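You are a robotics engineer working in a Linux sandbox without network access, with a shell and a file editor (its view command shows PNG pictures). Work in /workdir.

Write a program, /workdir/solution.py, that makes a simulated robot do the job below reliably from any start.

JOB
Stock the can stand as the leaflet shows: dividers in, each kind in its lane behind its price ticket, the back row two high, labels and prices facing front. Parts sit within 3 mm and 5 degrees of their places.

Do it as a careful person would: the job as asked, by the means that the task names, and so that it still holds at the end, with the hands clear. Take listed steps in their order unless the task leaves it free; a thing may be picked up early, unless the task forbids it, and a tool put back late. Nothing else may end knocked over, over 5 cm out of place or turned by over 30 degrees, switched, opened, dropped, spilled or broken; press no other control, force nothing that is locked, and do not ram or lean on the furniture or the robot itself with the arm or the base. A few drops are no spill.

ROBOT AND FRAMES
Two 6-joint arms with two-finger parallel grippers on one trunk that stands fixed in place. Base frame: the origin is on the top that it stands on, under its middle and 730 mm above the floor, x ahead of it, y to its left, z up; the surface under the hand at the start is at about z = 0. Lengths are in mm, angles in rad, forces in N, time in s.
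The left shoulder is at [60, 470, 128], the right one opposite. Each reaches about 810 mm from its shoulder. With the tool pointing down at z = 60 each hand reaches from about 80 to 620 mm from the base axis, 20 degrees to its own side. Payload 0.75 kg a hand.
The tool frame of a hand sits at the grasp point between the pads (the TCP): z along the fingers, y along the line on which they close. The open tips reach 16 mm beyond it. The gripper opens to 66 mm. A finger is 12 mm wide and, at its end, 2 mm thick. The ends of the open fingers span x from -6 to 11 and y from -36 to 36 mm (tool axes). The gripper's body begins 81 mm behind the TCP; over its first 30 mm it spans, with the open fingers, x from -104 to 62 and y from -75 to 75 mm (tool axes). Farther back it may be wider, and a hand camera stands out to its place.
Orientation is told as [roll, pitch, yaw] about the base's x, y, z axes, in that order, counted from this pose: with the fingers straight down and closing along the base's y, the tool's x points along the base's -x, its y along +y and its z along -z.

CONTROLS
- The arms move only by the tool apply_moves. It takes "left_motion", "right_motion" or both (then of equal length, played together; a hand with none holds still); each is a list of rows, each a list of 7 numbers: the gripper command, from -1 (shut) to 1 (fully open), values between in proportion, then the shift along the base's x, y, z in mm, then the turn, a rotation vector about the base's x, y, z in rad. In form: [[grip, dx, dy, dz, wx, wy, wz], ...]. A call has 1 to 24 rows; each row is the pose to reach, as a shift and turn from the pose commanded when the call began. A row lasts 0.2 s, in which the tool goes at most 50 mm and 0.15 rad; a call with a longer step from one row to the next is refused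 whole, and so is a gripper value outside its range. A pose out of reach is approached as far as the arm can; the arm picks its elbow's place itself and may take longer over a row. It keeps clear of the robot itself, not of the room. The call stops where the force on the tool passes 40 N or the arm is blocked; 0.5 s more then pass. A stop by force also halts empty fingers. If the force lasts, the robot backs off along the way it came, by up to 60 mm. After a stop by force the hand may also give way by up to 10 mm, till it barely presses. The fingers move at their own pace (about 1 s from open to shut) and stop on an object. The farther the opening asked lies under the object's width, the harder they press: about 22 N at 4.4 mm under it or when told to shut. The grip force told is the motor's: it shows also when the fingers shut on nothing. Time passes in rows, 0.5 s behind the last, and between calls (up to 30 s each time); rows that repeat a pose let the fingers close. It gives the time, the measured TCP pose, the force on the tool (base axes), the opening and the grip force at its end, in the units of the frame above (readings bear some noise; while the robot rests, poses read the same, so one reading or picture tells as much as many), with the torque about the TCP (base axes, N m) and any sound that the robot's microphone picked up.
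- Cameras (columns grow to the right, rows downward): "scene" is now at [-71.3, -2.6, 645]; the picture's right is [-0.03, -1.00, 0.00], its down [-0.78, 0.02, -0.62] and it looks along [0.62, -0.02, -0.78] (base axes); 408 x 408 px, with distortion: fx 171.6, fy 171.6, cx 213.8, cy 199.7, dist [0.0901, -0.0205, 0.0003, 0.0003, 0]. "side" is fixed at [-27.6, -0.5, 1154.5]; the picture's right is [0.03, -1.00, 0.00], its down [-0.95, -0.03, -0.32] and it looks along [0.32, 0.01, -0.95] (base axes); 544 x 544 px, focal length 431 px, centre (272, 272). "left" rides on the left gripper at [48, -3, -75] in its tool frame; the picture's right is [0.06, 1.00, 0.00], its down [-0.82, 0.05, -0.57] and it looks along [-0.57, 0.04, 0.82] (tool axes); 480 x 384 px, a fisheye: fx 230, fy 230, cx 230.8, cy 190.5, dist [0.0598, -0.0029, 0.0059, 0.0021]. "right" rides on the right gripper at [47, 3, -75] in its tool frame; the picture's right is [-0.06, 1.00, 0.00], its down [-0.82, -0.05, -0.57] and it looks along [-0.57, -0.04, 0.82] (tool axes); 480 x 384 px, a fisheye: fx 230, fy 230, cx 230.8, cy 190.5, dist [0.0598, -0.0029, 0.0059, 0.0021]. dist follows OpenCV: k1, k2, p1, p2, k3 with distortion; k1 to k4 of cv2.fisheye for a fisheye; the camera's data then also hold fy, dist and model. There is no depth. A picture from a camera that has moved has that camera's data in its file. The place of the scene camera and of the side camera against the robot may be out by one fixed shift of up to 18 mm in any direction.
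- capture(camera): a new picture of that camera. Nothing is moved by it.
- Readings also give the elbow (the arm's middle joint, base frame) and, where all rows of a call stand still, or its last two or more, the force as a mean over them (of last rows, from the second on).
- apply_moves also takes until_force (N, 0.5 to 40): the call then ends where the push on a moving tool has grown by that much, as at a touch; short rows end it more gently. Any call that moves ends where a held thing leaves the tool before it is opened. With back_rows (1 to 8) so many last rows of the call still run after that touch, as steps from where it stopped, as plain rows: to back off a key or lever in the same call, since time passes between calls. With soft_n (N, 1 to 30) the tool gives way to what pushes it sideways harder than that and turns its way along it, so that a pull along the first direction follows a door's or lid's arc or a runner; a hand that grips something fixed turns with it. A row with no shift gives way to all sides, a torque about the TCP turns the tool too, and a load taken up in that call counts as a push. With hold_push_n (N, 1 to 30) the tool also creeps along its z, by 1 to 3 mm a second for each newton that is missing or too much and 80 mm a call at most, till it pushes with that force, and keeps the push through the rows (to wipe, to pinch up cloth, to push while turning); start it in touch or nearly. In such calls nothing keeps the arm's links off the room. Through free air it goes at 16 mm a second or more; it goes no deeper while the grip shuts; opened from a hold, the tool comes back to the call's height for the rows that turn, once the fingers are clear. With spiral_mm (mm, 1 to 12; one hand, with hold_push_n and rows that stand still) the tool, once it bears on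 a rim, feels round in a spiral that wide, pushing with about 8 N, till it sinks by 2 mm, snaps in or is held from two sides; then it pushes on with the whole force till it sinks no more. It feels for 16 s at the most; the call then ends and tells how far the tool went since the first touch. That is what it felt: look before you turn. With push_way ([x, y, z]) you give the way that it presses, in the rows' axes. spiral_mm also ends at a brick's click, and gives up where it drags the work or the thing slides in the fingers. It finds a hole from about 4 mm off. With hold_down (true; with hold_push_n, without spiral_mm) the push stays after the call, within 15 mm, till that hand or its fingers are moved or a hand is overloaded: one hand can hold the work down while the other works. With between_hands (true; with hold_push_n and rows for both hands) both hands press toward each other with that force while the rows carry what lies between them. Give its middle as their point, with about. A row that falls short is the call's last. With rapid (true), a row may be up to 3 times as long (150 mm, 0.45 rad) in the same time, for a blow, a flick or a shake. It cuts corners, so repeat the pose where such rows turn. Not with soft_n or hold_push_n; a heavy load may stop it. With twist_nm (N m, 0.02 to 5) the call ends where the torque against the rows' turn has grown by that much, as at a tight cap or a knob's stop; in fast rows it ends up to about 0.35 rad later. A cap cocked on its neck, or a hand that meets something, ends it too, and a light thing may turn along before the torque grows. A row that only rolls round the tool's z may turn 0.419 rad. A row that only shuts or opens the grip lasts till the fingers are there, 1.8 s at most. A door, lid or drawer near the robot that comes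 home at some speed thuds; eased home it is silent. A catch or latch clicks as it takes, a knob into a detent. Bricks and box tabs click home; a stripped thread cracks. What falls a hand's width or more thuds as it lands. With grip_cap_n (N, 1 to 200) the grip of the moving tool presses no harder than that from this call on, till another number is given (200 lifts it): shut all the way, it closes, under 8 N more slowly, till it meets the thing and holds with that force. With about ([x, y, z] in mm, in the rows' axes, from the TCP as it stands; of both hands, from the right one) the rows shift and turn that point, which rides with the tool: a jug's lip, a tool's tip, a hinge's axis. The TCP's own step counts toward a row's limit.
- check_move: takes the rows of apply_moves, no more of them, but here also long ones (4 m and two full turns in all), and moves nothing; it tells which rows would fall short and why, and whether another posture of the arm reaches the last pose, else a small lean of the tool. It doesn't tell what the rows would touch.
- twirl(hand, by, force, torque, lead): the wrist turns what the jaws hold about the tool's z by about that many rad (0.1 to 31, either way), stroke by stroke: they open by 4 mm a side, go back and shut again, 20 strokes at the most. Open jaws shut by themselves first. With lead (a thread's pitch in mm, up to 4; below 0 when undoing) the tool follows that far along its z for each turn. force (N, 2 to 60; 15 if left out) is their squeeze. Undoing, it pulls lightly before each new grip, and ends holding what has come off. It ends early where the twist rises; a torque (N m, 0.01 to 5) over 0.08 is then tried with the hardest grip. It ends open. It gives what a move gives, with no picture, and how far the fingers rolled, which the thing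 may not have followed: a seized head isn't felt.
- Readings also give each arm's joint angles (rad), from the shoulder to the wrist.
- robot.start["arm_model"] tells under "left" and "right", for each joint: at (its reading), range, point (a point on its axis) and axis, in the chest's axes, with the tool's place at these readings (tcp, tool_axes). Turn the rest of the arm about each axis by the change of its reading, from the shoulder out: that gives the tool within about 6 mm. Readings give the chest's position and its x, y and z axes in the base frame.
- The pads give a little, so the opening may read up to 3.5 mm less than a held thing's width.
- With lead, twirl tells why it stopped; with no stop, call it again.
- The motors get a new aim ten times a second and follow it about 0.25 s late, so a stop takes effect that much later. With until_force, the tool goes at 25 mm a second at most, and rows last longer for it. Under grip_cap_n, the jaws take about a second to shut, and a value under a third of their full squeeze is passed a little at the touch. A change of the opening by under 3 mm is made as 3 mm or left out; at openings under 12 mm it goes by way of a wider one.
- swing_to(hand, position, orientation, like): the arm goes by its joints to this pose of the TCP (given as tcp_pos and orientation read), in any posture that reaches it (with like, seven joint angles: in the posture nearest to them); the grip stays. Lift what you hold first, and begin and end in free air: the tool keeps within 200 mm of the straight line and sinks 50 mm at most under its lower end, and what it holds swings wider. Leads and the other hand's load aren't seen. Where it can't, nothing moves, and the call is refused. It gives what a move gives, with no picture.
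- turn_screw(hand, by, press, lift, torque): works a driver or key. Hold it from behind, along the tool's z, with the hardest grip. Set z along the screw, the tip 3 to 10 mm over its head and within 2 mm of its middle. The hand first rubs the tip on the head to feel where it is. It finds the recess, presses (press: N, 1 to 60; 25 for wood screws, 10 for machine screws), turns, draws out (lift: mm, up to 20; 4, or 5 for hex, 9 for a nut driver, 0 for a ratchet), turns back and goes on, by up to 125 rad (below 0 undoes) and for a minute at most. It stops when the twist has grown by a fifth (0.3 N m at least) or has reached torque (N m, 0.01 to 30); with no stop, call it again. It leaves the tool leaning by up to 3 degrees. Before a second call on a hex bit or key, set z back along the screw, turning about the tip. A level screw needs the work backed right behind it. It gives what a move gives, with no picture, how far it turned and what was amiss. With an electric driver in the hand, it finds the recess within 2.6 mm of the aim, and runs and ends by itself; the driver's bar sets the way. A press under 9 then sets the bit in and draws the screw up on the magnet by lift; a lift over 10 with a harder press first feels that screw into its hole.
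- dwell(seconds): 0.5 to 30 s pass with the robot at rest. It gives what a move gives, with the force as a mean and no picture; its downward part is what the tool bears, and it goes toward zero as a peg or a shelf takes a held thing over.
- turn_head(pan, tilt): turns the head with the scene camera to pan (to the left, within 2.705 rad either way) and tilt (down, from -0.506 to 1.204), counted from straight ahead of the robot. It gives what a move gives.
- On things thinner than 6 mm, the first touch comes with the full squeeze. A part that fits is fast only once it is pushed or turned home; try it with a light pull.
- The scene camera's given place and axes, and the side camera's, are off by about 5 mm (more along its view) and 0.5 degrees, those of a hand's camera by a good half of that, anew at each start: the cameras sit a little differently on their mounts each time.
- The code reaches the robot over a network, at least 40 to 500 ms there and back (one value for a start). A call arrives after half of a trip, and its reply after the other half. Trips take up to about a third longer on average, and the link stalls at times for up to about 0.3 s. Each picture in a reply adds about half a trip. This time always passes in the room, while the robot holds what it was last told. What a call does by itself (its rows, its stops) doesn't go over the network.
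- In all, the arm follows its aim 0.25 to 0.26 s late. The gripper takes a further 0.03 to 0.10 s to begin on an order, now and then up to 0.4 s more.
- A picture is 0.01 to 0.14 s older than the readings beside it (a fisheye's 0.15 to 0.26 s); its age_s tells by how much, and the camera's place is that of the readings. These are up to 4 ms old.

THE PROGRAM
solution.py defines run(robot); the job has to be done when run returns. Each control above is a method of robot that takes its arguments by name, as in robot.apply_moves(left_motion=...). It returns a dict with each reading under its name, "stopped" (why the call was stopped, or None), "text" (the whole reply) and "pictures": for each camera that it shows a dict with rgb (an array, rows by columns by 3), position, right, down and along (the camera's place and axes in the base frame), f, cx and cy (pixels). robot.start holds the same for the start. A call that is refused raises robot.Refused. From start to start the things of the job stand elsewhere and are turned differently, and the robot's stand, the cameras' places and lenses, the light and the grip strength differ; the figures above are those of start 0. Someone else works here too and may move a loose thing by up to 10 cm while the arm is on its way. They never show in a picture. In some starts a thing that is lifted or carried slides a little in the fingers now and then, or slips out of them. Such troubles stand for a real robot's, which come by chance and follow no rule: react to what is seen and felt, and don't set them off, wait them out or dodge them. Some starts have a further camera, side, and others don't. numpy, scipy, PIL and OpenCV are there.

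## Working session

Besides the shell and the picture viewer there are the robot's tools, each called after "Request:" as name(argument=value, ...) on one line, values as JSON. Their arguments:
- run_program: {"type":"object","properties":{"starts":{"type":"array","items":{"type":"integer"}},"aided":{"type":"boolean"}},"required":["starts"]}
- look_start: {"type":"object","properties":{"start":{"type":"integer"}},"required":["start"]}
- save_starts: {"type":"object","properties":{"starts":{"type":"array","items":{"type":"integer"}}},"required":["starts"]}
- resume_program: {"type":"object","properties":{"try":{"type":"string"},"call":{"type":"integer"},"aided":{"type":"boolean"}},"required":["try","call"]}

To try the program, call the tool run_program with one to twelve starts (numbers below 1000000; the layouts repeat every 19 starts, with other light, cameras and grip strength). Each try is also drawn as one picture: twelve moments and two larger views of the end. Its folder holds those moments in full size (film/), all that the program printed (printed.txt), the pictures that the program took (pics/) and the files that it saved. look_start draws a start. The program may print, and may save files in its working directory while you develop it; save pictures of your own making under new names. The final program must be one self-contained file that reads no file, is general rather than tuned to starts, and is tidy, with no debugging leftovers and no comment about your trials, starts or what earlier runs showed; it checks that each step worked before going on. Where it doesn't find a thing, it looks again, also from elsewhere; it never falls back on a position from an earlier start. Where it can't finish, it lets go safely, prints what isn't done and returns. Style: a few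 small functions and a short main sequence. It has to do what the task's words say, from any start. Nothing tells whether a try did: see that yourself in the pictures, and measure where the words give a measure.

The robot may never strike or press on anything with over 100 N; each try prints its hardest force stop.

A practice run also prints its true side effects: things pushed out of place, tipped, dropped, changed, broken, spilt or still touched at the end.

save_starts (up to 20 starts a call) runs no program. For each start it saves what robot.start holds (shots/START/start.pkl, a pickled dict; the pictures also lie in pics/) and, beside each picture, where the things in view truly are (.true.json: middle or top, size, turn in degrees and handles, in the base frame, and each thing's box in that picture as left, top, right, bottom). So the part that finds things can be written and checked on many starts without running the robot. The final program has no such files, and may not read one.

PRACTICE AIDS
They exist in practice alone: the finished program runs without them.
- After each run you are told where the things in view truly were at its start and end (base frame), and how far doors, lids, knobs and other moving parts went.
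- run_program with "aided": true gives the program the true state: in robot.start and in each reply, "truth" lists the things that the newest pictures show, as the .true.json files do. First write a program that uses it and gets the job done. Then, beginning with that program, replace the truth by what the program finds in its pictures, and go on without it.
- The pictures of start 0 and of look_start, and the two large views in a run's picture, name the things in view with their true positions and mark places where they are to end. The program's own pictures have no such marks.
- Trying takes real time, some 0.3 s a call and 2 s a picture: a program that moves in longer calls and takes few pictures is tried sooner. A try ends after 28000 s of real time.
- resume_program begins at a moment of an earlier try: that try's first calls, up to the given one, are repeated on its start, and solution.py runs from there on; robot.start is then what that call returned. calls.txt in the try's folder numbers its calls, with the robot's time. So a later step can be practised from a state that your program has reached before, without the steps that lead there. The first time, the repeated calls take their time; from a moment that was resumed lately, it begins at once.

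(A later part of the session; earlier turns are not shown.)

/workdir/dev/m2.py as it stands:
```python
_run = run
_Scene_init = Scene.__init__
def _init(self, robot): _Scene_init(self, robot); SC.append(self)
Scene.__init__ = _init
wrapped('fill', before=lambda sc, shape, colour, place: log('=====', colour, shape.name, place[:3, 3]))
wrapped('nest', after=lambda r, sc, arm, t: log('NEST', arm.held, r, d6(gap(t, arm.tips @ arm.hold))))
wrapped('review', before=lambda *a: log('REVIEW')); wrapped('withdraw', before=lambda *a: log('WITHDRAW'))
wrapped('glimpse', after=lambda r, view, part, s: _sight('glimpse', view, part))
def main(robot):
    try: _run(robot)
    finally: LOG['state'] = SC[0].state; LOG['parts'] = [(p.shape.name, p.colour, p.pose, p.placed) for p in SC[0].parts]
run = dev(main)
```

```bash
cd /workdir && ./build.sh dev/m2.py && cat gath.py gath2.py t51.py mklab2.py t53.py | cut -c1-260; cat sm
```

```text
# gathers can fits with true yaw -> unwrapped colour strips (cans.pkl)
from load import *
import sys
Z=np.arange(6,83,1.0); out=[]
outward=-np.stack([np.cos(TURNS),np.sin(TURNS),0*TURNS],1)
for run in sorted(sum([glob.glob(f'runs/{r}_*') for r in sys.argv[2:]],[])):
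    try: L=load(run)
    except Exception as e: print(run,'skip'); continue
    n=0
    for r in L['views']:
        if 'mount' not in r or not r['truth']: continue
        fs=[f for f in r['fits'] if f['shape']=='CAN']
        if not fs or len(fs)>2: continue
        f=fs[0]
        if f['support']<0.55 or f['amount']<60: continue
        base=base_of(r['state']); c=carry(f['pose'],(0,0,44))
        ts=[t for t in r['truth'] if t['name'] in KINDS and np.linalg.norm(carry(base,t['centre'])-c)<22 and t['tilt']<3]
        if len(ts)!=1: continue
        t=ts[0]; yaw=np.radians(t['yaw']+90)+r['state'][2]
        held=bool(r.get('held'))
        if held and n and out[-1]['held'] and np.linalg.norm(out[-1]['T'][:3,3]-f['pose'][:3,3])<40: continue
        T=f['pose']@flat(0,0,0,yaw-yaw_of(f['pose']))
        out.append(dict(run=run,call=r['call'],colour=KINDS[t['name']],T=T,held=held,rec=r)); n+=1
    print(run,n,end='; ')
for o in out:
    v=view(o['rec']); T=o['T']
    if o['held']: v.in_hand=v.in_hand[:1]
    else: v.around=[a for a in v.around if not(a[1] is CAN and np.linalg.norm(a[2][:3,3]-T[:3,3])<20)]
    pts=outward*LABEL_RADIUS+Z[:,None,None]*(0,0,1); s=v.eye(T)-pts; d=np.linalg.norm(s,axis=2)
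    facing=(s*outward).sum(2)/d; seen=v.shows(T,pts.reshape(-1,3)).reshape(len(Z),-1)
    o['rgb']=sample(v.rgb,v.pixels(T,pts)); o['w']=(seen*np.maximum(facing-0.2,0)*(150/d)**2).astype(np.float32)
    o['rec']={k:x for k,x in o['rec'].items() if k not in('truth','fits')}
pickle.dump(out,open(sys.argv[1],'wb'))
# tone strips of cans: close views (cans.pkl) and survey views -> strips.pkl
from load import *
Z=np.arange(6,83,1.0); outward=-np.stack([np.cos(TURNS),np.sin(TURNS),0*TURNS],1)
def strip(v,T,but=None):
    pts=outward*LABEL_RADIUS+Z[:,None,None]*(0,0,1); s=v.eye(T)-pts; d=np.linalg.norm(s,axis=2)
    facing=(s*outward).sum(2)/d; seen=v.shows(T,pts.reshape(-1,3),but).reshape(len(Z),-1)
    return dict(tones=sample(v.tones,v.pixels(T,pts)).astype(np.float16),seen=seen,facing=facing[40].astype(np.float32),dist=d[40].astype(np.float32))
out=[]
for o in pickle.load(open('cans.pkl','rb')):
    v=view(o['rec']); T=o['T']
    if o['held']: v.in_hand=v.in_hand[:1]
    else: v.around=[a for a in v.around if not(a[1] is CAN and np.linalg.norm(a[2][:3,3]-T[:3,3])<20)]
    out.append(dict(strip(v,T),run=o['run'],call=o['call'],colour=o['colour'],kind='held' if o['held'] else 'close'))
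for run in sorted(glob.glob('runs/018_*')+glob.glob('runs/02[67]_*')+glob.glob('runs/016_*')):
    L=load(run); R=[r for r in L['views'] if 'mount' in r]
    k=next(i for i,r in enumerate(R) if len(r['around'])>5); F=[Part(SH[s],c,P) for s,P,g,c in R[k]['around'] if s in SH and s!='STAND']
    tr={}
    for r in R[:k]:
        for t in r['truth'] or []:
            if t['name'] in KINDS: tr[tuple(t['centre'])]=t
    base=base_of(R[k]['state']); V=[view(r) for r in R[k-16:k]]
    for v in V: v.around+=[(p,p.shape,p.pose,1.0) for p in F]
    for i,p in enumerate(F):
        ts=[t for t in tr.values() if p.shape is CAN and np.linalg.norm(carry(base,t['centre'])-carry(p.pose,(0,0,44)))<22]
        if len(ts)!=1: continue
        T=flat(*p.pose[:3,3],np.radians(ts[0]['yaw']+90)+R[k]['state'][2])
        for v in V:
            s=strip(v,T,p)
            if (s['seen']*(s['facing']>.2)).sum()>800: out.append(dict(s,run=run,call=i,colour=p.colour,kind='survey'))
pickle.dump(out,open('strips.pkl','wb')); print(collections.Counter((o['kind'],o['colour']) for o in out))
from t49 import *
B3=((68,77),(46,55),(22,34)); B4=((68,77),(46,55),(27,35),(17,25))
insp=set()
for run in {o['run'] for o in D}:
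    for l in open(run+'/dev.txt'):
        if ' label ' in l: insp.add((run,int(l[1:].split()[0])))
def two(o,B,blank,chans):
    r=[bands(o,B,blank,c) for c in chans]; return np.vstack([x[0] for x in r]),np.vstack([x[1] for x in r])
def match2(S,rows,noise,sig):
    ink=np.array([np.interp(TURNS,TURNS[::3],list(map(int,row)),period=2*np.pi) for row in rows],np.float32)
    turned=np.array([np.roll(ink,shift,1) for shift in range(-180,180)]); both=seen=known=1e-9
    K=np.exp(-.5*(wrap(TURNS[:,None]-TURNS)/(sig*DEG))**2).astype(np.float32)
    for level,weight in S:
        weight=weight.astype(np.float32); tot=weight@K+1e-6
        level=level-(level*weight)@K/tot; model=turned-((turned*weight).reshape(-1,360)@K).reshape(turned.shape)/tot
        both,seen=both+(weight*level*model).sum((1,2)),seen+(weight*(level**2+noise)).sum(); known=known+(weight*(model**2+0.05)).sum((1,2))
    m=both/np.sqrt(seen*known); k=m.argmax(); far=np.abs((np.arange(360)-k+180)%360-180)>15
    return k-180,m.max(),m[far].max()
if __name__=='__main__':
  for B,blank,chans,sig in [(B3,(60,64),['bright','pale'],20)]:
    print(len(B),chans,sig); LAB={}
    for c in HUES:
        d=[o for o in D if o['colour']==c]; S=[two(o,B,blank,chans) for o in d]; LAB[c]=rows=build(S); o=c.ljust(7)
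        G=collections.defaultdict(list)
        for s,x in zip(S,d):
            if x['kind']=='survey': G[x['run'],x['call']].append(s)
        for name,I in ('insp',[[s] for s,x in zip(S,d) if x['kind']=='close' and (x['run'],x['call']) in insp]),('held',[[s] for s,x in zip(S,d) if x['kind']=='held']),('surv',G.values()):
            E=np.array([match2(s,rows,.0004,sig) for s in I]); bad=abs(E[:,0])>6
            o+=' | %s bad %d (%.2f) p95 %.0f min %.2f p50 %.2f'%(name,bad.sum(),max(E[bad,1],default=0),np.percentile(abs(E[:,0]),95),*np.percentile(E[~bad,1],(0,50)))
        print('  ',o)
    pickle.dump(LAB,open('lab_%d_%s.pkl'%(len(B),'_'.join(chans)),'wb'))
import pickle
LAB=pickle.load(open('lab_3_bright_pale.pkl','rb'))
s='''

# ---------------------------------------------------------------- reading which way a can's label faces

# Each label once around the can in steps of 3 degrees, its front in the middle:
# the brightness of its three bands (brand, name, picture), then their paleness.
LABELS = {
'''
for c,rows in LAB.items(): s+=f'    "{c}": (\n'+''.join(f'        "{r}",\n' for r in rows)+'    ),\n'
open('src/36_inks.py','w').write(s+'}\n')
from load import *
R=collections.defaultdict(list)
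for o in pickle.load(open('cans.pkl','rb'))[::2]:
    v=view(o['rec']); T=o['T']
    if o['held']: v.in_hand=v.in_hand[:1]
    else: v.around=[a for a in v.around if not(a[1] is CAN and np.linalg.norm(a[2][:3,3]-T[:3,3])<20)]
    p=Part(CAN,o['colour'],T); t=label_turn([v],p,T@flat(0,0,0,-4*DEG))/DEG; m=label_turn.match
    t2=label_turn([v],p,T@flat(0,0,0,-60*DEG))/DEG
    R[o['colour'],o['held']].append((t-4,m,t2-60,label_turn.match))
for k,E in sorted(R.items()):
    E=np.array(E); ok=E[:,1]>.56; print(k,len(E),'read',ok.sum(),'err mean %.1f sd %.1f max %.0f'%(E[ok,0].mean(),E[ok,0].std(),abs(E[ok,0]).max()),'| far: right',(abs(E[:,2])<4).sum(),'unread',(E[:,3]<=.56).sum(),'wrong',((abs(E[:,2])>=4)&(E[:,3]>.56)).sum())
#!/bin/bash
# sm RUN : one-line-per-event summary
for d in runs/$1_*; do echo "## $d $(tail -1 $d/dev.txt)"; grep -E "PRINT|=====|TEXT|NEST" $d/dev.txt | awk '/=====/{cur=$4" "$5" "$6$7$8$9$10; sub(/\[/,"",cur); split($0,a,"[][]"); n=split(a[4],b," "); cur=$4" "$5"@"int(b[1])","int(b[3]); next} /NEST/{if($6=="True")next} {sub(/ [0-9]+s\]/,"]"); print "  " substr($0,1,'${2:-110}') " <" cur ">"}'; done
```

Request:
run_program(starts=[38,39,41,42,43,44,45,46,47,48], aided=true)

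```text
start 38: the program ran to its end; ended at 1183 s after 614 calls; force stops 0; side effects: none; picture: runs/029_start38/film.png
truly, at the start (base frame, mm): divider middle [401.0, 224.0, 52.0], turned -102.0 degrees; divider middle [396.0, 197.0, 52.0], turned -102.0 degrees; divider middle [390.0, 169.0, 52.0], turned -102.0 degrees; blue price ticket middle [357.0, -237.0, 27.0], turned -107.0 degrees; yellow price ticket middle [280.0, -214.0, 27.0], turned -107.0 degrees; red price ticket middle [395.0, -248.0, 27.0], turned -107.0 degrees; green price ticket middle [318.0, -225.0, 27.0], turned -107.0 degrees; herring can middle [222.0, 390.0, 48.0], turned -57.0 degrees; pineapple can middle [353.0, -453.0, 48.0], turned -62.0 degrees; tomato paste can middle [304.0, 306.0, 48.0], turned -89.0 degrees; baked beans can middle [435.0, -462.0, 48.0], turned -120.0 degrees; herring can middle [387.0, 305.0, 48.0], turned -140.0 degrees; pineapple can middle [527.0, -389.0, 48.0], turned -109.0 degrees; tomato paste can middle [305.0, 389.0, 48.0], turned -101.0 degrees; baked beans can middle [518.0, -471.0, 48.0], turned -146.0 degrees; herring can middle [388.0, 388.0, 48.0], turned -140.0 degrees
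truly, at the end (base frame, mm): divider middle [388.0, -98.0, 53.0], turned -90.0 degrees; divider middle [388.0, 38.0, 53.0], turned -90.0 degrees; divider middle [388.0, -30.0, 53.0], turned -90.0 degrees; blue price ticket middle [306.0, 71.0, 34.0], turned -90.0 degrees; yellow price ticket middle [306.0, 4.0, 34.0], turned -90.0 degrees; red price ticket middle [307.0, -65.0, 34.0], turned -90.0 degrees; green price ticket middle [307.0, -132.0, 34.0], turned -90.0 degrees; herring can middle [427.0, 73.0, 181.0], turned -90.0 degrees; pineapple can middle [427.0, 4.0, 97.0], turned -90.0 degrees; tomato paste can middle [348.0, -64.0, 62.0], turned -90.0 degrees; baked beans can middle [426.0, -133.0, 97.0], turned -90.0 degrees; herring can middle [426.0, 74.0, 97.0], turned -90.0 degrees; pineapple can middle [347.0, 3.0, 62.0], turned -90.0 degrees; tomato paste can middle [428.0, -64.0, 181.0], turned -90.0 degrees; baked beans can middle [346.0, -133.0, 62.0], turned -91.0 degrees; herring can middle [347.0, 73.0, 62.0], turned -89.0 degrees

start 39: the program ran to its end; ended at 1413 s after 653 calls; force stops 0; side effects: none; picture: runs/029_start39/film.png
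truly, at the start (base frame, mm): divider middle [371.0, 228.0, 52.0], turned -79.0 degrees; divider middle [377.0, 201.0, 52.0], turned -79.0 degrees; divider middle [382.0, 173.0, 52.0], turned -79.0 degrees; blue price ticket middle [284.0, -231.0, 27.0], turned -102.0 degrees; yellow price ticket middle [206.0, -214.0, 27.0], turned -102.0 degrees; red price ticket middle [323.0, -239.0, 27.0], turned -102.0 degrees; green price ticket middle [245.0, -223.0, 27.0], turned -102.0 degrees; herring can middle [249.0, 425.0, 48.0], turned -63.0 degrees; pineapple can middle [241.0, -489.0, 48.0], turned -50.0 degrees; tomato paste can middle [322.0, 333.0, 48.0], turned -95.0 degrees; baked beans can middle [323.0, -480.0, 48.0], turned -107.0 degrees; herring can middle [405.0, 324.0, 48.0], turned -145.0 degrees; pineapple can middle [396.0, -388.0, 48.0], turned -96.0 degrees; tomato paste can middle [331.0, 415.0, 48.0], turned -106.0 degrees; baked beans can middle [406.0, -470.0, 48.0], turned -133.0 degrees; herring can middle [414.0, 406.0, 48.0], turned -146.0 degrees
truly, at the end (base frame, mm): divider middle [388.0, -98.0, 53.0], turned -90.0 degrees; divider middle [388.0, -30.0, 53.0], turned -90.0 degrees; divider middle [388.0, 38.0, 53.0], turned -90.0 degrees; blue price ticket middle [306.0, 72.0, 34.0], turned -90.0 degrees; yellow price ticket middle [306.0, 4.0, 34.0], turned -89.0 degrees; red price ticket middle [306.0, -64.0, 34.0], turned -90.0 degrees; green price ticket middle [306.0, -133.0, 34.0], turned -90.0 degrees; herring can middle [347.0, 73.0, 62.0], turned -90.0 degrees; pineapple can middle [428.0, 5.0, 97.0], turned -89.0 degrees; tomato paste can middle [348.0, -63.0, 62.0], turned -90.0 degrees; baked beans can middle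 [347.0, -133.0, 62.0], turned -91.0 degrees; herring can middle [427.0, 72.0, 97.0], turned -90.0 degrees; pineapple can middle [347.0, 4.0, 62.0], turned -89.0 degrees; tomato paste can middle [427.0, -62.0, 181.0], turned -90.0 degrees; baked beans can middle [426.0, -132.0, 97.0], turned -90.0 degrees; herring can middle [428.0, 71.0, 181.0], turned -90.0 degrees

start 41: the program ran to its end; ended at 1390 s after 695 calls; force stops 0; side effects: none; picture: runs/029_start41/film.png
truly, at the start (base frame, mm): divider middle [305.0, 256.0, 52.0], turned -93.0 degrees; divider middle [304.0, 228.0, 52.0], turned -93.0 degrees; divider middle [302.0, 200.0, 52.0], turned -93.0 degrees; blue price ticket middle [284.0, -237.0, 27.0], turned -100.0 degrees; yellow price ticket middle [205.0, -223.0, 27.0], turned -100.0 degrees; red price ticket middle [323.0, -244.0, 27.0], turned -100.0 degrees; green price ticket middle [244.0, -230.0, 27.0], turned -100.0 degrees; herring can middle [233.0, 440.0, 48.0], turned -65.0 degrees; pineapple can middle [213.0, -428.0, 48.0], turned -60.0 degrees; tomato paste can middle [304.0, 346.0, 48.0], turned -97.0 degrees; baked beans can middle [296.0, -434.0, 48.0], turned -117.0 degrees; herring can middle [386.0, 334.0, 48.0], turned -147.0 degrees; pineapple can middle [384.0, -357.0, 48.0], turned -107.0 degrees; tomato paste can middle [316.0, 428.0, 48.0], turned -108.0 degrees; baked beans can middle [379.0, -440.0, 48.0], turned -144.0 degrees; herring can middle [398.0, 416.0, 48.0], turned -148.0 degrees
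truly, at the end (base frame, mm): divider middle [338.0, -98.0, 53.0], turned -90.0 degrees; divider middle [338.0, 38.0, 53.0], turned -90.0 degrees; divider middle [338.0, -30.0, 53.0], turned -90.0 degrees; blue price ticket middle [256.0, 71.0, 34.0], turned -90.0 degrees; yellow price ticket middle [256.0, 3.0, 34.0], turned -90.0 degrees; red price ticket middle [257.0, -65.0, 34.0], turned -90.0 degrees; green price ticket middle [255.0, -132.0, 34.0], turned -90.0 degrees; herring can middle [377.0, 73.0, 181.0], turned -91.0 degrees; pineapple can middle [377.0, 5.0, 181.0], turned -90.0 degrees; tomato paste can middle [377.0, -63.0, 97.0], turned -91.0 degrees; baked beans can middle [296.0, -134.0, 62.0], turned -90.0 degrees; herring can middle [376.0, 73.0, 97.0], turned -90.0 degrees; pineapple can middle [378.0, 5.0, 97.0], turned -90.0 degrees; tomato paste can middle [377.0, -64.0, 181.0], turned -91.0 degrees; baked beans can middle [376.0, -133.0, 97.0], turned -92.0 degrees; herring can middle [297.0, 73.0, 62.0], turned -90.0 degrees

start 42: the program ran to its end; ended at 2143 s after 1011 calls; force stops 0; side effects: none; picture: runs/029_start42/film.png
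truly, at the start (base frame, mm): divider middle [396.0, 179.0, 52.0], turned -95.0 degrees; divider middle [393.0, 151.0, 52.0], turned -95.0 degrees; divider middle [391.0, 123.0, 52.0], turned -95.0 degrees; blue price ticket middle [284.0, -292.0, 27.0], turned -93.0 degrees; yellow price ticket middle [204.0, -288.0, 27.0], turned -93.0 degrees; red price ticket middle [324.0, -294.0, 27.0], turned -93.0 degrees; green price ticket middle [244.0, -290.0, 27.0], turned -93.0 degrees; herring can middle [243.0, 390.0, 48.0], turned -73.0 degrees; pineapple can middle [421.0, -495.0, 48.0], turned -59.0 degrees; tomato paste can middle [299.0, 287.0, 48.0], turned -105.0 degrees; baked beans can middle [504.0, -500.0, 48.0], turned -117.0 degrees; herring can middle [378.0, 264.0, 48.0], turned -156.0 degrees; pineapple can middle [592.0, -421.0, 48.0], turned -106.0 degrees; tomato paste can middle [322.0, 367.0, 48.0], turned -117.0 degrees; baked beans can middle [587.0, -504.0, 48.0], turned -143.0 degrees; herring can middle [402.0, 343.0, 48.0], turned -156.0 degrees
truly, at the end (base frame, mm): divider middle [388.0, -148.0, 53.0], turned -90.0 degrees; divider middle [388.0, -80.0, 53.0], turned -90.0 degrees; divider middle [388.0, -12.0, 53.0], turned -90.0 degrees; blue price ticket middle [306.0, 21.0, 34.0], turned -90.0 degrees; yellow price ticket middle [306.0, -46.0, 34.0], turned -90.0 degrees; red price ticket middle [307.0, -114.0, 34.0], turned -90.0 degrees; green price ticket middle [306.0, -181.0, 34.0], turned -90.0 degrees; herring can middle [243.0, 390.0, 48.0], turned -73.0 degrees; pineapple can middle [348.0, -46.0, 62.0], turned -89.0 degrees; tomato paste can middle [347.0, -114.0, 62.0], turned -90.0 degrees; baked beans can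 middle [491.0, -399.0, 47.0], turned -111.0 degrees; herring can middle [428.0, 22.0, 97.0], turned -90.0 degrees; pineapple can middle [426.0, -46.0, 97.0], turned -90.0 degrees; tomato paste can middle [426.0, -114.0, 181.0], turned -90.0 degrees; baked beans can middle [346.0, -184.0, 62.0], turned -91.0 degrees; herring can middle [348.0, 22.0, 62.0], turned -90.0 degrees

start 43: the program ran to its end; ended at 1444 s after 707 calls; force stops 0; side effects: none; picture: runs/029_start43/film.png
truly, at the start (base frame, mm): divider middle [447.0, 181.0, 52.0], turned -101.0 degrees; divider middle [442.0, 154.0, 52.0], turned -101.0 degrees; divider middle [436.0, 126.0, 52.0], turned -101.0 degrees; blue price ticket middle [306.0, -287.0, 27.0], turned -95.0 degrees; yellow price ticket middle [226.0, -281.0, 27.0], turned -95.0 degrees; red price ticket middle [345.0, -290.0, 27.0], turned -95.0 degrees; green price ticket middle [266.0, -284.0, 27.0], turned -95.0 degrees; herring can middle [283.0, 371.0, 48.0], turned -64.0 degrees; pineapple can middle [279.0, -508.0, 48.0], turned -65.0 degrees; tomato paste can middle [354.0, 277.0, 48.0], turned -96.0 degrees; baked beans can middle [361.0, -520.0, 48.0], turned -122.0 degrees; herring can middle [436.0, 266.0, 48.0], turned -147.0 degrees; pineapple can middle [455.0, -451.0, 48.0], turned -112.0 degrees; tomato paste can middle [365.0, 359.0, 48.0], turned -108.0 degrees; baked beans can middle [443.0, -533.0, 48.0], turned -149.0 degrees; herring can middle [447.0, 348.0, 48.0], turned -147.0 degrees
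truly, at the end (base frame, mm): divider middle [388.0, -147.0, 53.0], turned -90.0 degrees; divider middle [388.0, -80.0, 53.0], turned -90.0 degrees; divider middle [388.0, -12.0, 53.0], turned -90.0 degrees; blue price ticket middle [306.0, 21.0, 34.0], turned -90.0 degrees; yellow price ticket middle [305.0, -45.0, 34.0], turned -90.0 degrees; red price ticket middle [306.0, -115.0, 34.0], turned -90.0 degrees; green price ticket middle [307.0, -182.0, 34.0], turned -90.0 degrees; herring can middle [348.0, 22.0, 62.0], turned -90.0 degrees; pineapple can middle [427.0, -46.0, 181.0], turned -89.0 degrees; tomato paste can middle [345.0, -114.0, 62.0], turned -91.0 degrees; baked beans can middle [346.0, -183.0, 62.0], turned -91.0 degrees; herring can middle [427.0, 23.0, 97.0], turned -90.0 degrees; pineapple can middle [427.0, -47.0, 97.0], turned -89.0 degrees; tomato paste can middle [428.0, -115.0, 181.0], turned -90.0 degrees; baked beans can middle [427.0, -183.0, 97.0], turned -91.0 degrees; herring can middle [428.0, 23.0, 181.0], turned -91.0 degrees

start 44: the program ran to its end; ended at 1485 s after 700 calls; force stops 0; side effects: none; picture: runs/029_start44/film.png
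truly, at the start (base frame, mm): divider middle [460.0, 189.0, 52.0], turned -79.0 degrees; divider middle [465.0, 161.0, 52.0], turned -79.0 degrees; divider middle [471.0, 134.0, 52.0], turned -79.0 degrees; blue price ticket middle [406.0, -311.0, 27.0], turned -91.0 degrees; yellow price ticket middle [326.0, -310.0, 27.0], turned -91.0 degrees; red price ticket middle [446.0, -312.0, 27.0], turned -91.0 degrees; green price ticket middle [366.0, -311.0, 27.0], turned -91.0 degrees; herring can middle [281.0, 360.0, 48.0], turned -58.0 degrees; pineapple can middle [397.0, -531.0, 48.0], turned -49.0 degrees; tomato paste can middle [362.0, 275.0, 48.0], turned -90.0 degrees; baked beans can middle [479.0, -520.0, 48.0], turned -106.0 degrees; herring can middle [445.0, 273.0, 48.0], turned -140.0 degrees; pineapple can middle [551.0, -427.0, 48.0], turned -96.0 degrees; tomato paste can middle [364.0, 358.0, 48.0], turned -101.0 degrees; baked beans can middle [562.0, -510.0, 48.0], turned -133.0 degrees; herring can middle [447.0, 356.0, 48.0], turned -141.0 degrees
truly, at the end (base frame, mm): divider middle [388.0, -148.0, 53.0], turned -90.0 degrees; divider middle [388.0, -80.0, 53.0], turned -90.0 degrees; divider middle [388.0, -12.0, 53.0], turned -90.0 degrees; blue price ticket middle [307.0, 21.0, 34.0], turned -90.0 degrees; yellow price ticket middle [307.0, -47.0, 34.0], turned -90.0 degrees; red price ticket middle [306.0, -115.0, 34.0], turned -90.0 degrees; green price ticket middle [306.0, -182.0, 34.0], turned -90.0 degrees; herring can middle [427.0, 24.0, 97.0], turned -90.0 degrees; pineapple can middle [347.0, -47.0, 62.0], turned -89.0 degrees; tomato paste can middle [347.0, -116.0, 62.0], turned -90.0 degrees; baked beans can middle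 [427.0, -183.0, 181.0], turned -90.0 degrees; herring can middle [347.0, 23.0, 62.0], turned -90.0 degrees; pineapple can middle [426.0, -46.0, 97.0], turned -89.0 degrees; tomato paste can middle [427.0, -114.0, 181.0], turned -91.0 degrees; baked beans can middle [347.0, -182.0, 62.0], turned -91.0 degrees; herring can middle [427.0, 24.0, 181.0], turned -90.0 degrees

start 45: the program ran to its end; ended at 1536 s after 789 calls; force stops 0; side effects: none; picture: runs/029_start45/film.png
truly, at the start (base frame, mm): divider middle [383.0, 159.0, 52.0], turned -85.0 degrees; divider middle [385.0, 131.0, 52.0], turned -85.0 degrees; divider middle [388.0, 104.0, 52.0], turned -85.0 degrees; blue price ticket middle [303.0, -333.0, 27.0], turned -91.0 degrees; yellow price ticket middle [223.0, -332.0, 27.0], turned -91.0 degrees; red price ticket middle [343.0, -333.0, 27.0], turned -91.0 degrees; green price ticket middle [263.0, -332.0, 27.0], turned -91.0 degrees; herring can middle [269.0, 358.0, 48.0], turned -51.0 degrees; pineapple can middle [255.0, -505.0, 48.0], turned -56.0 degrees; tomato paste can middle [359.0, 283.0, 48.0], turned -83.0 degrees; baked beans can middle [338.0, -504.0, 48.0], turned -113.0 degrees; herring can middle [442.0, 290.0, 48.0], turned -134.0 degrees; pineapple can middle [420.0, -421.0, 48.0], turned -102.0 degrees; tomato paste can middle [351.0, 365.0, 48.0], turned -95.0 degrees; baked beans can middle [421.0, -504.0, 48.0], turned -140.0 degrees; herring can middle [434.0, 373.0, 48.0], turned -134.0 degrees
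truly, at the end (base frame, mm): divider middle [388.0, -148.0, 53.0], turned -90.0 degrees; divider middle [388.0, -80.0, 53.0], turned -90.0 degrees; divider middle [388.0, -12.0, 53.0], turned -90.0 degrees; blue price ticket middle [306.0, 22.0, 34.0], turned -89.0 degrees; yellow price ticket middle [306.0, -47.0, 34.0], turned -90.0 degrees; red price ticket middle [307.0, -115.0, 34.0], turned -90.0 degrees; green price ticket middle [306.0, -182.0, 34.0], turned -90.0 degrees; herring can middle [427.0, 22.0, 97.0], turned -90.0 degrees; pineapple can middle [235.0, -432.0, 30.0], turned -99.0 degrees; tomato paste can middle [348.0, -114.0, 62.0], turned -90.0 degrees; baked beans can middle [346.0, -183.0, 62.0], turned -91.0 degrees; herring can middle [347.0, 23.0, 62.0], turned -90.0 degrees; pineapple can middle [427.0, -47.0, 97.0], turned -89.0 degrees; tomato paste can middle [351.0, 365.0, 48.0], turned -95.0 degrees; baked beans can middle [427.0, -182.0, 97.0], turned -91.0 degrees; herring can middle [434.0, 373.0, 48.0], turned -134.0 degrees

start 46: the program ran to its end; ended at 1380 s after 723 calls; force stops 0; side effects: none; picture: runs/029_start46/film.png
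truly, at the start (base frame, mm): divider middle [393.0, 223.0, 52.0], turned -86.0 degrees; divider middle [395.0, 195.0, 52.0], turned -86.0 degrees; divider middle [396.0, 167.0, 52.0], turned -86.0 degrees; blue price ticket middle [404.0, -236.0, 27.0], turned -81.0 degrees; yellow price ticket middle [325.0, -249.0, 27.0], turned -81.0 degrees; red price ticket middle [443.0, -230.0, 27.0], turned -81.0 degrees; green price ticket middle [364.0, -242.0, 27.0], turned -81.0 degrees; herring can middle [295.0, 435.0, 48.0], turned -74.0 degrees; pineapple can middle [253.0, -491.0, 48.0], turned -57.0 degrees; tomato paste can middle [350.0, 332.0, 48.0], turned -105.0 degrees; baked beans can middle [336.0, -492.0, 48.0], turned -115.0 degrees; herring can middle [429.0, 307.0, 48.0], turned -156.0 degrees; pineapple can middle [421.0, -411.0, 48.0], turned -104.0 degrees; tomato paste can middle [374.0, 411.0, 48.0], turned -117.0 degrees; baked beans can middle [419.0, -494.0, 48.0], turned -141.0 degrees; herring can middle [454.0, 387.0, 48.0], turned -157.0 degrees
truly, at the end (base frame, mm): divider middle [388.0, -98.0, 53.0], turned -90.0 degrees; divider middle [388.0, -30.0, 53.0], turned -90.0 degrees; divider middle [388.0, 38.0, 53.0], turned -90.0 degrees; blue price ticket middle [306.0, 71.0, 34.0], turned -90.0 degrees; yellow price ticket middle [306.0, 3.0, 34.0], turned -90.0 degrees; red price ticket middle [307.0, -65.0, 34.0], turned -90.0 degrees; green price ticket middle [306.0, -133.0, 34.0], turned -90.0 degrees; herring can middle [426.0, 72.0, 181.0], turned -91.0 degrees; pineapple can middle [427.0, 4.0, 97.0], turned -89.0 degrees; tomato paste can middle [347.0, -62.0, 62.0], turned -90.0 degrees; baked beans can middle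 [347.0, -132.0, 62.0], turned -91.0 degrees; herring can middle [426.0, 72.0, 97.0], turned -90.0 degrees; pineapple can middle [346.0, 3.0, 62.0], turned -90.0 degrees; tomato paste can middle [428.0, -63.0, 181.0], turned -90.0 degrees; baked beans can middle [426.0, -133.0, 97.0], turned -90.0 degrees; herring can middle [347.0, 71.0, 62.0], turned -91.0 degrees

start 47: the program ran to its end; ended at 1641 s after 695 calls; force stops 0; side effects: none; picture: runs/029_start47/film.png
truly, at the start (base frame, mm): divider middle [315.0, 214.0, 52.0], turned -77.0 degrees; divider middle [321.0, 187.0, 52.0], turned -77.0 degrees; divider middle [328.0, 160.0, 52.0], turned -77.0 degrees; blue price ticket middle [420.0, -252.0, 27.0], turned -93.0 degrees; yellow price ticket middle [340.0, -248.0, 27.0], turned -93.0 degrees; red price ticket middle [459.0, -254.0, 27.0], turned -93.0 degrees; green price ticket middle [380.0, -250.0, 27.0], turned -93.0 degrees; herring can middle [293.0, 392.0, 48.0], turned -49.0 degrees; pineapple can middle [235.0, -444.0, 48.0], turned -57.0 degrees; tomato paste can middle [386.0, 321.0, 48.0], turned -80.0 degrees; baked beans can middle [318.0, -445.0, 48.0], turned -115.0 degrees; herring can middle [469.0, 332.0, 48.0], turned -131.0 degrees; pineapple can middle [402.0, -364.0, 48.0], turned -104.0 degrees; tomato paste can middle [375.0, 403.0, 48.0], turned -92.0 degrees; baked beans can middle [401.0, -447.0, 48.0], turned -141.0 degrees; herring can middle [457.0, 414.0, 48.0], turned -132.0 degrees
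truly, at the end (base frame, mm): divider middle [388.0, 38.0, 53.0], turned -90.0 degrees; divider middle [387.0, -98.0, 53.0], turned -90.0 degrees; divider middle [388.0, -30.0, 53.0], turned -90.0 degrees; blue price ticket middle [306.0, 71.0, 34.0], turned -90.0 degrees; yellow price ticket middle [306.0, 4.0, 34.0], turned -90.0 degrees; red price ticket middle [307.0, -64.0, 34.0], turned -90.0 degrees; green price ticket middle [306.0, -133.0, 34.0], turned -90.0 degrees; herring can middle [426.0, 72.0, 97.0], turned -89.0 degrees; pineapple can middle [429.0, 4.0, 181.0], turned -89.0 degrees; tomato paste can middle [348.0, -64.0, 62.0], turned -89.0 degrees; baked beans can middle [347.0, -133.0, 62.0], turned -91.0 degrees; herring can middle [347.0, 73.0, 62.0], turned -90.0 degrees; pineapple can middle [346.0, 2.0, 62.0], turned -89.0 degrees; tomato paste can middle [429.0, -64.0, 181.0], turned -90.0 degrees; baked beans can middle [426.0, -132.0, 97.0], turned -90.0 degrees; herring can middle [427.0, 72.0, 181.0], turned -90.0 degrees

start 48: the program ran to its end; ended at 1337 s after 698 calls; force stops 0; side effects: none; picture: runs/029_start48/film.png
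truly, at the start (base frame, mm): divider middle [319.0, 126.0, 52.0], turned -75.0 degrees; divider middle [326.0, 99.0, 52.0], turned -75.0 degrees; divider middle [334.0, 72.0, 52.0], turned -75.0 degrees; blue price ticket middle [262.0, -306.0, 27.0], turned -113.0 degrees; yellow price ticket middle [188.0, -274.0, 27.0], turned -113.0 degrees; red price ticket middle [299.0, -322.0, 27.0], turned -113.0 degrees; green price ticket middle [225.0, -290.0, 27.0], turned -113.0 degrees; herring can middle [248.0, 324.0, 48.0], turned -52.0 degrees; pineapple can middle [290.0, -549.0, 48.0], turned -50.0 degrees; tomato paste can middle [337.0, 248.0, 48.0], turned -84.0 degrees; baked beans can middle [372.0, -540.0, 48.0], turned -107.0 degrees; herring can middle [420.0, 255.0, 48.0], turned -134.0 degrees; pineapple can middle [445.0, -448.0, 48.0], turned -96.0 degrees; tomato paste can middle [331.0, 331.0, 48.0], turned -95.0 degrees; baked beans can middle [455.0, -530.0, 48.0], turned -133.0 degrees; herring can middle [413.0, 337.0, 48.0], turned -135.0 degrees
truly, at the end (base frame, mm): divider middle [388.0, -62.0, 53.0], turned -90.0 degrees; divider middle [388.0, -130.0, 53.0], turned -90.0 degrees; divider middle [388.0, -198.0, 53.0], turned -90.0 degrees; blue price ticket middle [307.0, -28.0, 34.0], turned -90.0 degrees; yellow price ticket middle [306.0, -97.0, 34.0], turned -90.0 degrees; red price ticket middle [306.0, -165.0, 34.0], turned -90.0 degrees; green price ticket middle [306.0, -233.0, 34.0], turned -90.0 degrees; herring can middle [347.0, -28.0, 62.0], turned -91.0 degrees; pineapple can middle [347.0, -97.0, 62.0], turned -88.0 degrees; tomato paste can middle [347.0, -164.0, 62.0], turned -91.0 degrees; baked beans can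 middle [347.0, -232.0, 62.0], turned -91.0 degrees; herring can middle [427.0, -27.0, 97.0], turned -90.0 degrees; pineapple can middle [428.0, -97.0, 97.0], turned -90.0 degrees; tomato paste can middle [427.0, -165.0, 181.0], turned -90.0 degrees; baked beans can middle [426.0, -233.0, 97.0], turned -90.0 degrees; herring can middle [428.0, -28.0, 181.0], turned -91.0 degrees
```

```bash
cd /workdir && ./sm 029 150; tail -n 5 runs/029_start4[25]/printed.txt
```

```text
## runs/029_start38 [614 1183s] real 1653 s, cpu 142
## runs/029_start39 [653 1413s] real 1925 s, cpu 179
## runs/029_start41 [695 1390s] real 1934 s, cpu 190
  [130] TEXT ['stopped in row 6 (left hand): the held thing left the tool; the commanded pose is now the measured one'] <white divider@91,8>
  [130] PRINT the white divider is not in the left hand <white divider@91,8>
## runs/029_start42 [1011 2143s] real 2570 s, cpu 400
  [335] TEXT ['stopped in row 6 (right hand): the held thing left the tool; the commanded pose is now the measured one'] <yellow can@131,52>
  [335] PRINT the yellow can is not in the right hand <yellow can@131,52>
  [532] TEXT ['stopped in row 5 (left hand): the held thing left the tool; the commanded pose is now the measured one'] <red can@51,17>
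  [532] PRINT the red can is not in the left hand <red can@51,17>
  [792] TEXT ['stopped in row 5 (right hand): the held thing left the tool; the commanded pose is now the measured one'] <green can@131,136>
  [792] PRINT the green can is not in the right hand <green can@131,136>
  [837] PRINT no hand can bring a green can to its place <green can@131,136>
  [880] PRINT no green can was found <green can@131,136>
  [923] PRINT no green can was found <green can@131,136>
  [966] PRINT no green can was found <green can@131,136>
  [1009] PRINT no hand can bring a green can to its place <green can@131,136>
  [1011] PRINT Not done: the green can at [ 131. -102.  137.] mm in the stand <green can@131,136>
  [1011] PRINT Not done: the blue can at [131. 102. 137.] mm in the stand <green can@131,136>
## runs/029_start43 [707 1444s] real 1936 s, cpu 148
## runs/029_start44 [700 1485s] real 1933 s, cpu 158
## runs/029_start45 [789 1536s] real 1986 s, cpu 193
  [546] TEXT ['stopped in row 7 (right hand): the held thing left the tool; the commanded pose is now the measured one'] <yellow can@131,136>
  [546] PRINT the yellow can is not in the right hand <yellow can@131,136>
  [595] TEXT ["right hand out of reach, approached as far as the arm can: row 2 (row 2: the arm would meet the robot's body; short by 7.0 mm and 0.0 rad <yellow can@131,136>
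  [595] PRINT the right hand fell short of where it was sent <yellow can@131,136>
  [644] TEXT ["right hand out of reach, approached as far as the arm can: row 2 (row 2: the arm would meet the robot's body; short by 5.0 mm and 0.0 rad <yellow can@131,136>
  [644] PRINT the right hand fell short of where it was sent <yellow can@131,136>
  [692] TEXT ["right hand out of reach, approached as far as the arm can: row 2 (row 2: the arm would meet the robot's body; short by 4.0 mm and 0.0 rad <yellow can@131,136>
  [692] PRINT the right hand fell short of where it was sent <yellow can@131,136>
  [740] TEXT ["right hand out of reach, approached as far as the arm can: row 2 (row 2: the arm would meet the robot's body; short by 5.0 mm and 0.0 rad <yellow can@131,136>
  [740] PRINT the right hand fell short of where it was sent <yellow can@131,136>
  [786] TEXT ["right hand out of reach, approached as far as the arm can: row 5 (row 5: the arm would meet the robot's body; short by 2.0 mm and 0.07 ra <yellow can@131,136>
  [786] PRINT the right hand fell short of where it was sent <yellow can@131,136>
  [789] PRINT Not done: the yellow can at [131.  34. 137.] mm in the stand <yellow can@131,136>
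  [789] PRINT Not done: the red can at [131. -34. 137.] mm in the stand <yellow can@131,136>
  [789] PRINT Not done: the green can at [ 131. -102.  137.] mm in the stand <yellow can@131,136>
  [789] PRINT Not done: the blue can at [131. 102. 137.] mm in the stand <yellow can@131,136>
## runs/029_start46 [723 1380s] real 1866 s, cpu 151
## runs/029_start47 [695 1641s] real 2027 s, cpu 141
## runs/029_start48 [698 1337s] real 1836 s, cpu 147
==> runs/029_start42/printed.txt <==

==> runs/029_start45/printed.txt <==
```

```bash
cd /workdir && ./lg 029_start42 780 795 "look" 170; ./lg 029_start42 796 1011 "look|glide|found (white|blue t|red t|yellow t|green t)" 170; echo; ./lg 029_start45 540 600 "look|glide" 170;  ./lg 029_start45 585 597 "look" 170; ./lg 029_start45 600 790 "look|glide|found [wbrg]" 120
```

```text
[780] glide right [100.8 -84.7 246.9] miss [-1.1 0.8 4.8 0.5 -0.2 0.1] op 66.0 F [7.6, 6.1, 4.1]
[781] sight red can True sup 0.71 amt 86 tint [66 72] pose [129.8 -32.7 138.1 -0.6 -0.3 0.1] step [-0.8 0. 1.2 -0.6 -0.3 0. ] TRUE [426. -114. 181.] yaw 0 tilt 0 z 137.0
[781] label 0 match 1.07
[781] ===== green can [131.4 -102.3 136.9]
[781] PLAN green can right head 30 tilt 28 from [210.9 -420.9 4.2 -25. ] to [131.4 -102.3 136.9 0. ]
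[782] glide right [150.9 -425.9 114.2] miss [0.2 0.7 -1.1 0.2 -0.2 -0.2] op 66.0 F [0.5, 0.6, 3.5]
[783] sight green can True sup 0.59 amt 94 tint [71 72] pose [211. -420.6 5. -0.1 -0.3 -25. ] step [0.1 0.3 0.8 0. -0. 0. ] TRUE [504. -500. 48.] yaw -27 tilt 0 z 4.0
[783] label -2 match 1.01
[783] TAKE
[784] glide right [210.8 -420.4 105.1] miss [-2.2 0.5 -0.1 -0. 0.4 -0.1] op 66.0 F [-5.0, 0.4, 0.7]
[785] sight green can True sup 0.52 amt 121 tint [56 60] pose [209.6 -420.8 6.7 -0.1 -0.2 -27. ] step [-1.5 -0.3 1.7 0. 0. 0. ] TRUE [504. -500. 48.] yaw -27 tilt 0 z 4.0
[787] glide right [209.4 -420.7 69.7] miss [0.8 1.1 -0.8 -0. -0.2 -0. ] op 62.0 F [-3.5, 1.1, 1.6]
[788] nudge [-0.7 -0.9] did [-0.3 -1.2 -0.1 -0.4 0.1 0.1] at [209.9 -420.8 68.8] Fz -0.5
[790] glide right [209.4 -420.6 101.5] miss [-0.5 0.1 1.4 -0. 0.1 0.2] op 52.1 F [6.7, -0.4, -4.6]
[791] hold sup 0.66 amt 137 op 52.1 step [-0.4 0.1 -1.2 -0.1 -0.7 0.1] pose [208.8 -420.9 42.4 -0.1 -0.9 -26.8] TRUE [504. -500. 82.] yaw -26 tilt 0 z 38.0
[791] label 0 match 1.00
[791] PUT
[792] TEXT ['stopped in row 5 (right hand): the held thing left the tool; the commanded pose is now the measured one']
[792] PRINT the green can is not in the right hand
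[792] WITHDRAW
[794] glide right [143.6 -309.2 170. ] miss [-0.6 -0.6 -5.3 -0. 0.5 -0.2] op 10.0 F [6.6, 0.5, 0.0]
[795] glide right [-42.2 -281.3 260. ] miss [0.9 -0.4 -0.6 -0.1 -0.2 0.2] op 10.0 F [3.7, 2.5, 0.6]
[837] label 0 match 0.91
[837] found blue can 0.63 [-54.8 471. 6.5 18. ] 
[837] found green can 0.37 [175. -353.9 46.4 43.5] LYING
[837] PRINT no hand can bring a green can to its place
[837] WITHDRAW
[880] label 1 match 0.88
[880] found blue can 0.64 [-54.6 471.3 6.8 19. ] 
[880] ===== green can [131.4 -102.3 136.9]
[880] PRINT no green can was found
[880] WITHDRAW
[923] label -2 match 0.91
[923] found blue can 0.62 [-54.9 471.1 6.5 17. ] 
[923] ===== green can [131.4 -102.3 136.9]
[923] PRINT no green can was found
[923] WITHDRAW
[966] label 2 match 0.87
[966] found blue can 0.63 [-54.7 471.2 6.9 19. ] 
[966] ===== green can [131.4 -102.3 136.9]
[966] PRINT no green can was found
[966] WITHDRAW
[1009] label -1 match 0.91
[1009] found blue can 0.63 [-54.7 471.2 6.8 18. ] 
[1009] found green can 0.38 [174.4 -354.3 47.1 43.5] LYING
[1009] PRINT no hand can bring a green can to its place
[1009] WITHDRAW
[1011] PRINT Not done: the green can at [131. -102. 137.] mm in the stand
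[1011] PRINT Not done: the blue can at [131. 102. 137.] mm in the stand
[1011] real 2570 s, cpu 400

[540] sight yellow can True sup 0.64 amt 122 tint [45 60] pose [-42.5 -426.2 3.6 -0.2 0.1 33. ] step [0.1 -0.2 -0.1 0.1 -0. 0. ] TRUE [255. -505. 48.] yaw 34 tilt 0 z 4.0
[545] hold sup 0.67 amt 138 op 52.0 step [-0.5 -0.7 -0.4 0.3 -0.2 -0.2] pose [-42.7 -426.8 36. -0.5 -0. 33.3] TRUE [255. -506. 80.] yaw 34 tilt 0 z 36.0
[545] label 0 match 0.47
[545] PUT
[546] TEXT ['stopped in row 7 (right hand): the held thing left the tool; the commanded pose is now the measured one']
[546] PRINT the yellow can is not in the right hand
[546] WITHDRAW
[591] label 1 match 0.85
[591] label -1 match 0.84
[591] label -29 match 0.81
[591] found red can 0.77 [55.4 446.5 4.6 -4. ] 
[591] found blue can 0.58 [137.9 454.3 4.9 -44. ] 
[591] found green can 0.52 [27.5 -343. 4.9 -29. ] 
[591] found yellow can 0.70 [-19. -360.3 30.7 122. ] LYING
[591] PLAN yellow can right head -165 tilt 50 from [-19. -360.3 30.7 122. ] to [-75. -80. 0. -60.]
[591] TAKE
[593] sight yellow can True sup 0.73 amt 97 tint [31 56] pose [-20.1 -358.1 30.6 -122.5 9.4 122.9] step [-1.1 2.1 -0.1 0.1 0.9 -0.1] TRUE [235. -432. 30.] yaw -9 tilt 90 
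[595] TEXT ["right hand out of reach, approached as far as the arm can: row 2 (row 2: the arm would meet the robot's body; short by 7.0 mm and 0.0 rad)"]
[595] PRINT the right hand fell short of where it was sent
[595] WITHDRAW
[586] glide right [39.4 -400. 170. ] miss [0.6 0.4 0.9 0.1 -0. 0.1] op 66.0 F [6.3, 0.6, 0.4]
[588] glide right [-50.6 -400. 170. ] miss [0.1 -0.7 0.4 0.1 -0.1 -0.1] op 66.0 F [4.9, -1.3, 1.1]
[590] glide right [-130.6 -390. 170. ] miss [-0.3 0.2 -0.3 -0. 0.2 0.1] op 66.0 F [2.4, -0.2, 1.0]
[591] label 1 match 0.85
[591] label -1 match 0.84
[591] label -29 match 0.81
[591] found red can 0.77 [55.4 446.5 4.6 -4. ] 
[591] found blue can 0.58 [137.9 454.3 4.9 -44. ] 
[591] found green can 0.52 [27.5 -343. 4.9 -29. ] 
[591] found yellow can 0.70 [-19. -360.3 30.7 122. ] LYING
[591] PLAN yellow can right head -165 tilt 50 from [-19. -360.3 30.7 122. ] to [-75. -80. 0. -60.]
[591] TAKE
[592] glide right [-58.2 -355.7 69.2] miss [-0.7 1.6 0. 0.5 0.1 -0.3] op 66.0 F [-2.3, 1.3, 2.8]
[593] sight yellow can True sup 0.73 amt 97 tint [31 56] pose [-20.1 -358.1 30.6 -122.5 9.4 122.9] step [-1.1 2.1 -0.1 0.1 0.9 -0.1] TRUE [235. -432. 30.] yaw -9 tilt 90 
[595] TEXT ["right hand out of reach, approached as far as the arm can: row 2 (row 2: the arm would meet the robot's body; short by 7.0 mm and 0.0 rad)"]
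[595] PRINT the right hand fell short of where it was sent
[595] WITHDRAW
[597] glide right [-59. -354.4 123.3] miss [-2.6 -3.6 -3.6 -0.4 0.4 -0. ] op 66.0 F [-0.9, 1.6, -2.7]
[639] label -1 match 0.82
[639] label 1 match 0.78
[639] label 0 match 0.76
[639] found yellow can 0.76 [-19.3 -359.9 29.9 123. ] LYING
[639] PLAN yellow can right head -165 tilt 50 from [-19.3 -359.9 29.9 123. ] to [-75. -80. 0. -60.]
[639] TAKE
[641] sight yellow can True sup 0.73 amt 97 tint [30 56] pose [-20.1 -358.2 30.3 -122.4 9.4 123. ] step [-0.9 1.7 0.4 0.
[643] nudge [-0.6 1.8] did [-1.5 1.5 -1.3 1. 0.2 -0.5] at [-60.2 -354.1 67.1] Fz 1.4
[644] TEXT ["right hand out of reach, approached as far as the arm can: row 2 (row 2: the arm would meet the robot's bod
[644] PRINT the right hand fell short of where it was sent
[644] WITHDRAW
[688] label 0 match 0.85
[688] label -1 match 0.88
[688] label -1 match 0.84
[688] found yellow can 0.66 [-19.8 -360. 29.9 123.9] LYING
[688] PLAN yellow can right head -165 tilt 50 from [-19.8 -360. 29.9 123.9] to [-75. -80. 0. -60.]
[688] TAKE
[690] sight yellow can True sup 0.73 amt 98 tint [35 60] pose [-19.7 -358.3 30.4 -122.3 9.4 123. ] step [0.1 1.7 0.5 -0.
[692] TEXT ["right hand out of reach, approached as far as the arm can: row 2 (row 2: the arm would meet the robot's bod
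[692] PRINT the right hand fell short of where it was sent
[692] WITHDRAW
[736] label 0 match 0.83
[736] label 1 match 0.78
[736] label 1 match 0.79
[736] found yellow can 0.73 [-19.3 -359.9 30.2 123.3] LYING
[736] PLAN yellow can right head -165 tilt 50 from [-19.3 -359.9 30.2 123.3] to [-75. -80. 0. -60.]
[736] TAKE
[738] sight yellow can True sup 0.70 amt 100 tint [30 56] pose [-19.7 -358.4 30.2 -122.5 9.5 122.9] step [-0.4 1.5 0.1 -
[740] TEXT ["right hand out of reach, approached as far as the arm can: row 2 (row 2: the arm would meet the robot's bod
[740] PRINT the right hand fell short of where it was sent
[740] WITHDRAW
[784] label -4 match 0.85
[784] label 0 match 0.84
[784] label 0 match 0.82
[784] found yellow can 0.68 [-19.6 -359.7 30.3 123.7] LYING
[784] PLAN yellow can right head 15 tilt 50 from [-19.6 -359.7 30.3 123.7] to [-75. 0. 0. 30.]
[784] TAKE
[786] TEXT ["right hand out of reach, approached as far as the arm can: row 5 (row 5: the arm would meet the robot's bod
[786] PRINT the right hand fell short of where it was sent
[786] WITHDRAW
[789] PRINT Not done: the yellow can at [131. 34. 137.] mm in the stand
[789] PRINT Not done: the red can at [131. -34. 137.] mm in the stand
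[789] PRINT Not done: the green can at [131. -102. 137.] mm in the stand
[789] PRINT Not done: the blue can at [131. 102. 137.] mm in the stand
[789] real 1986 s, cpu 193
```

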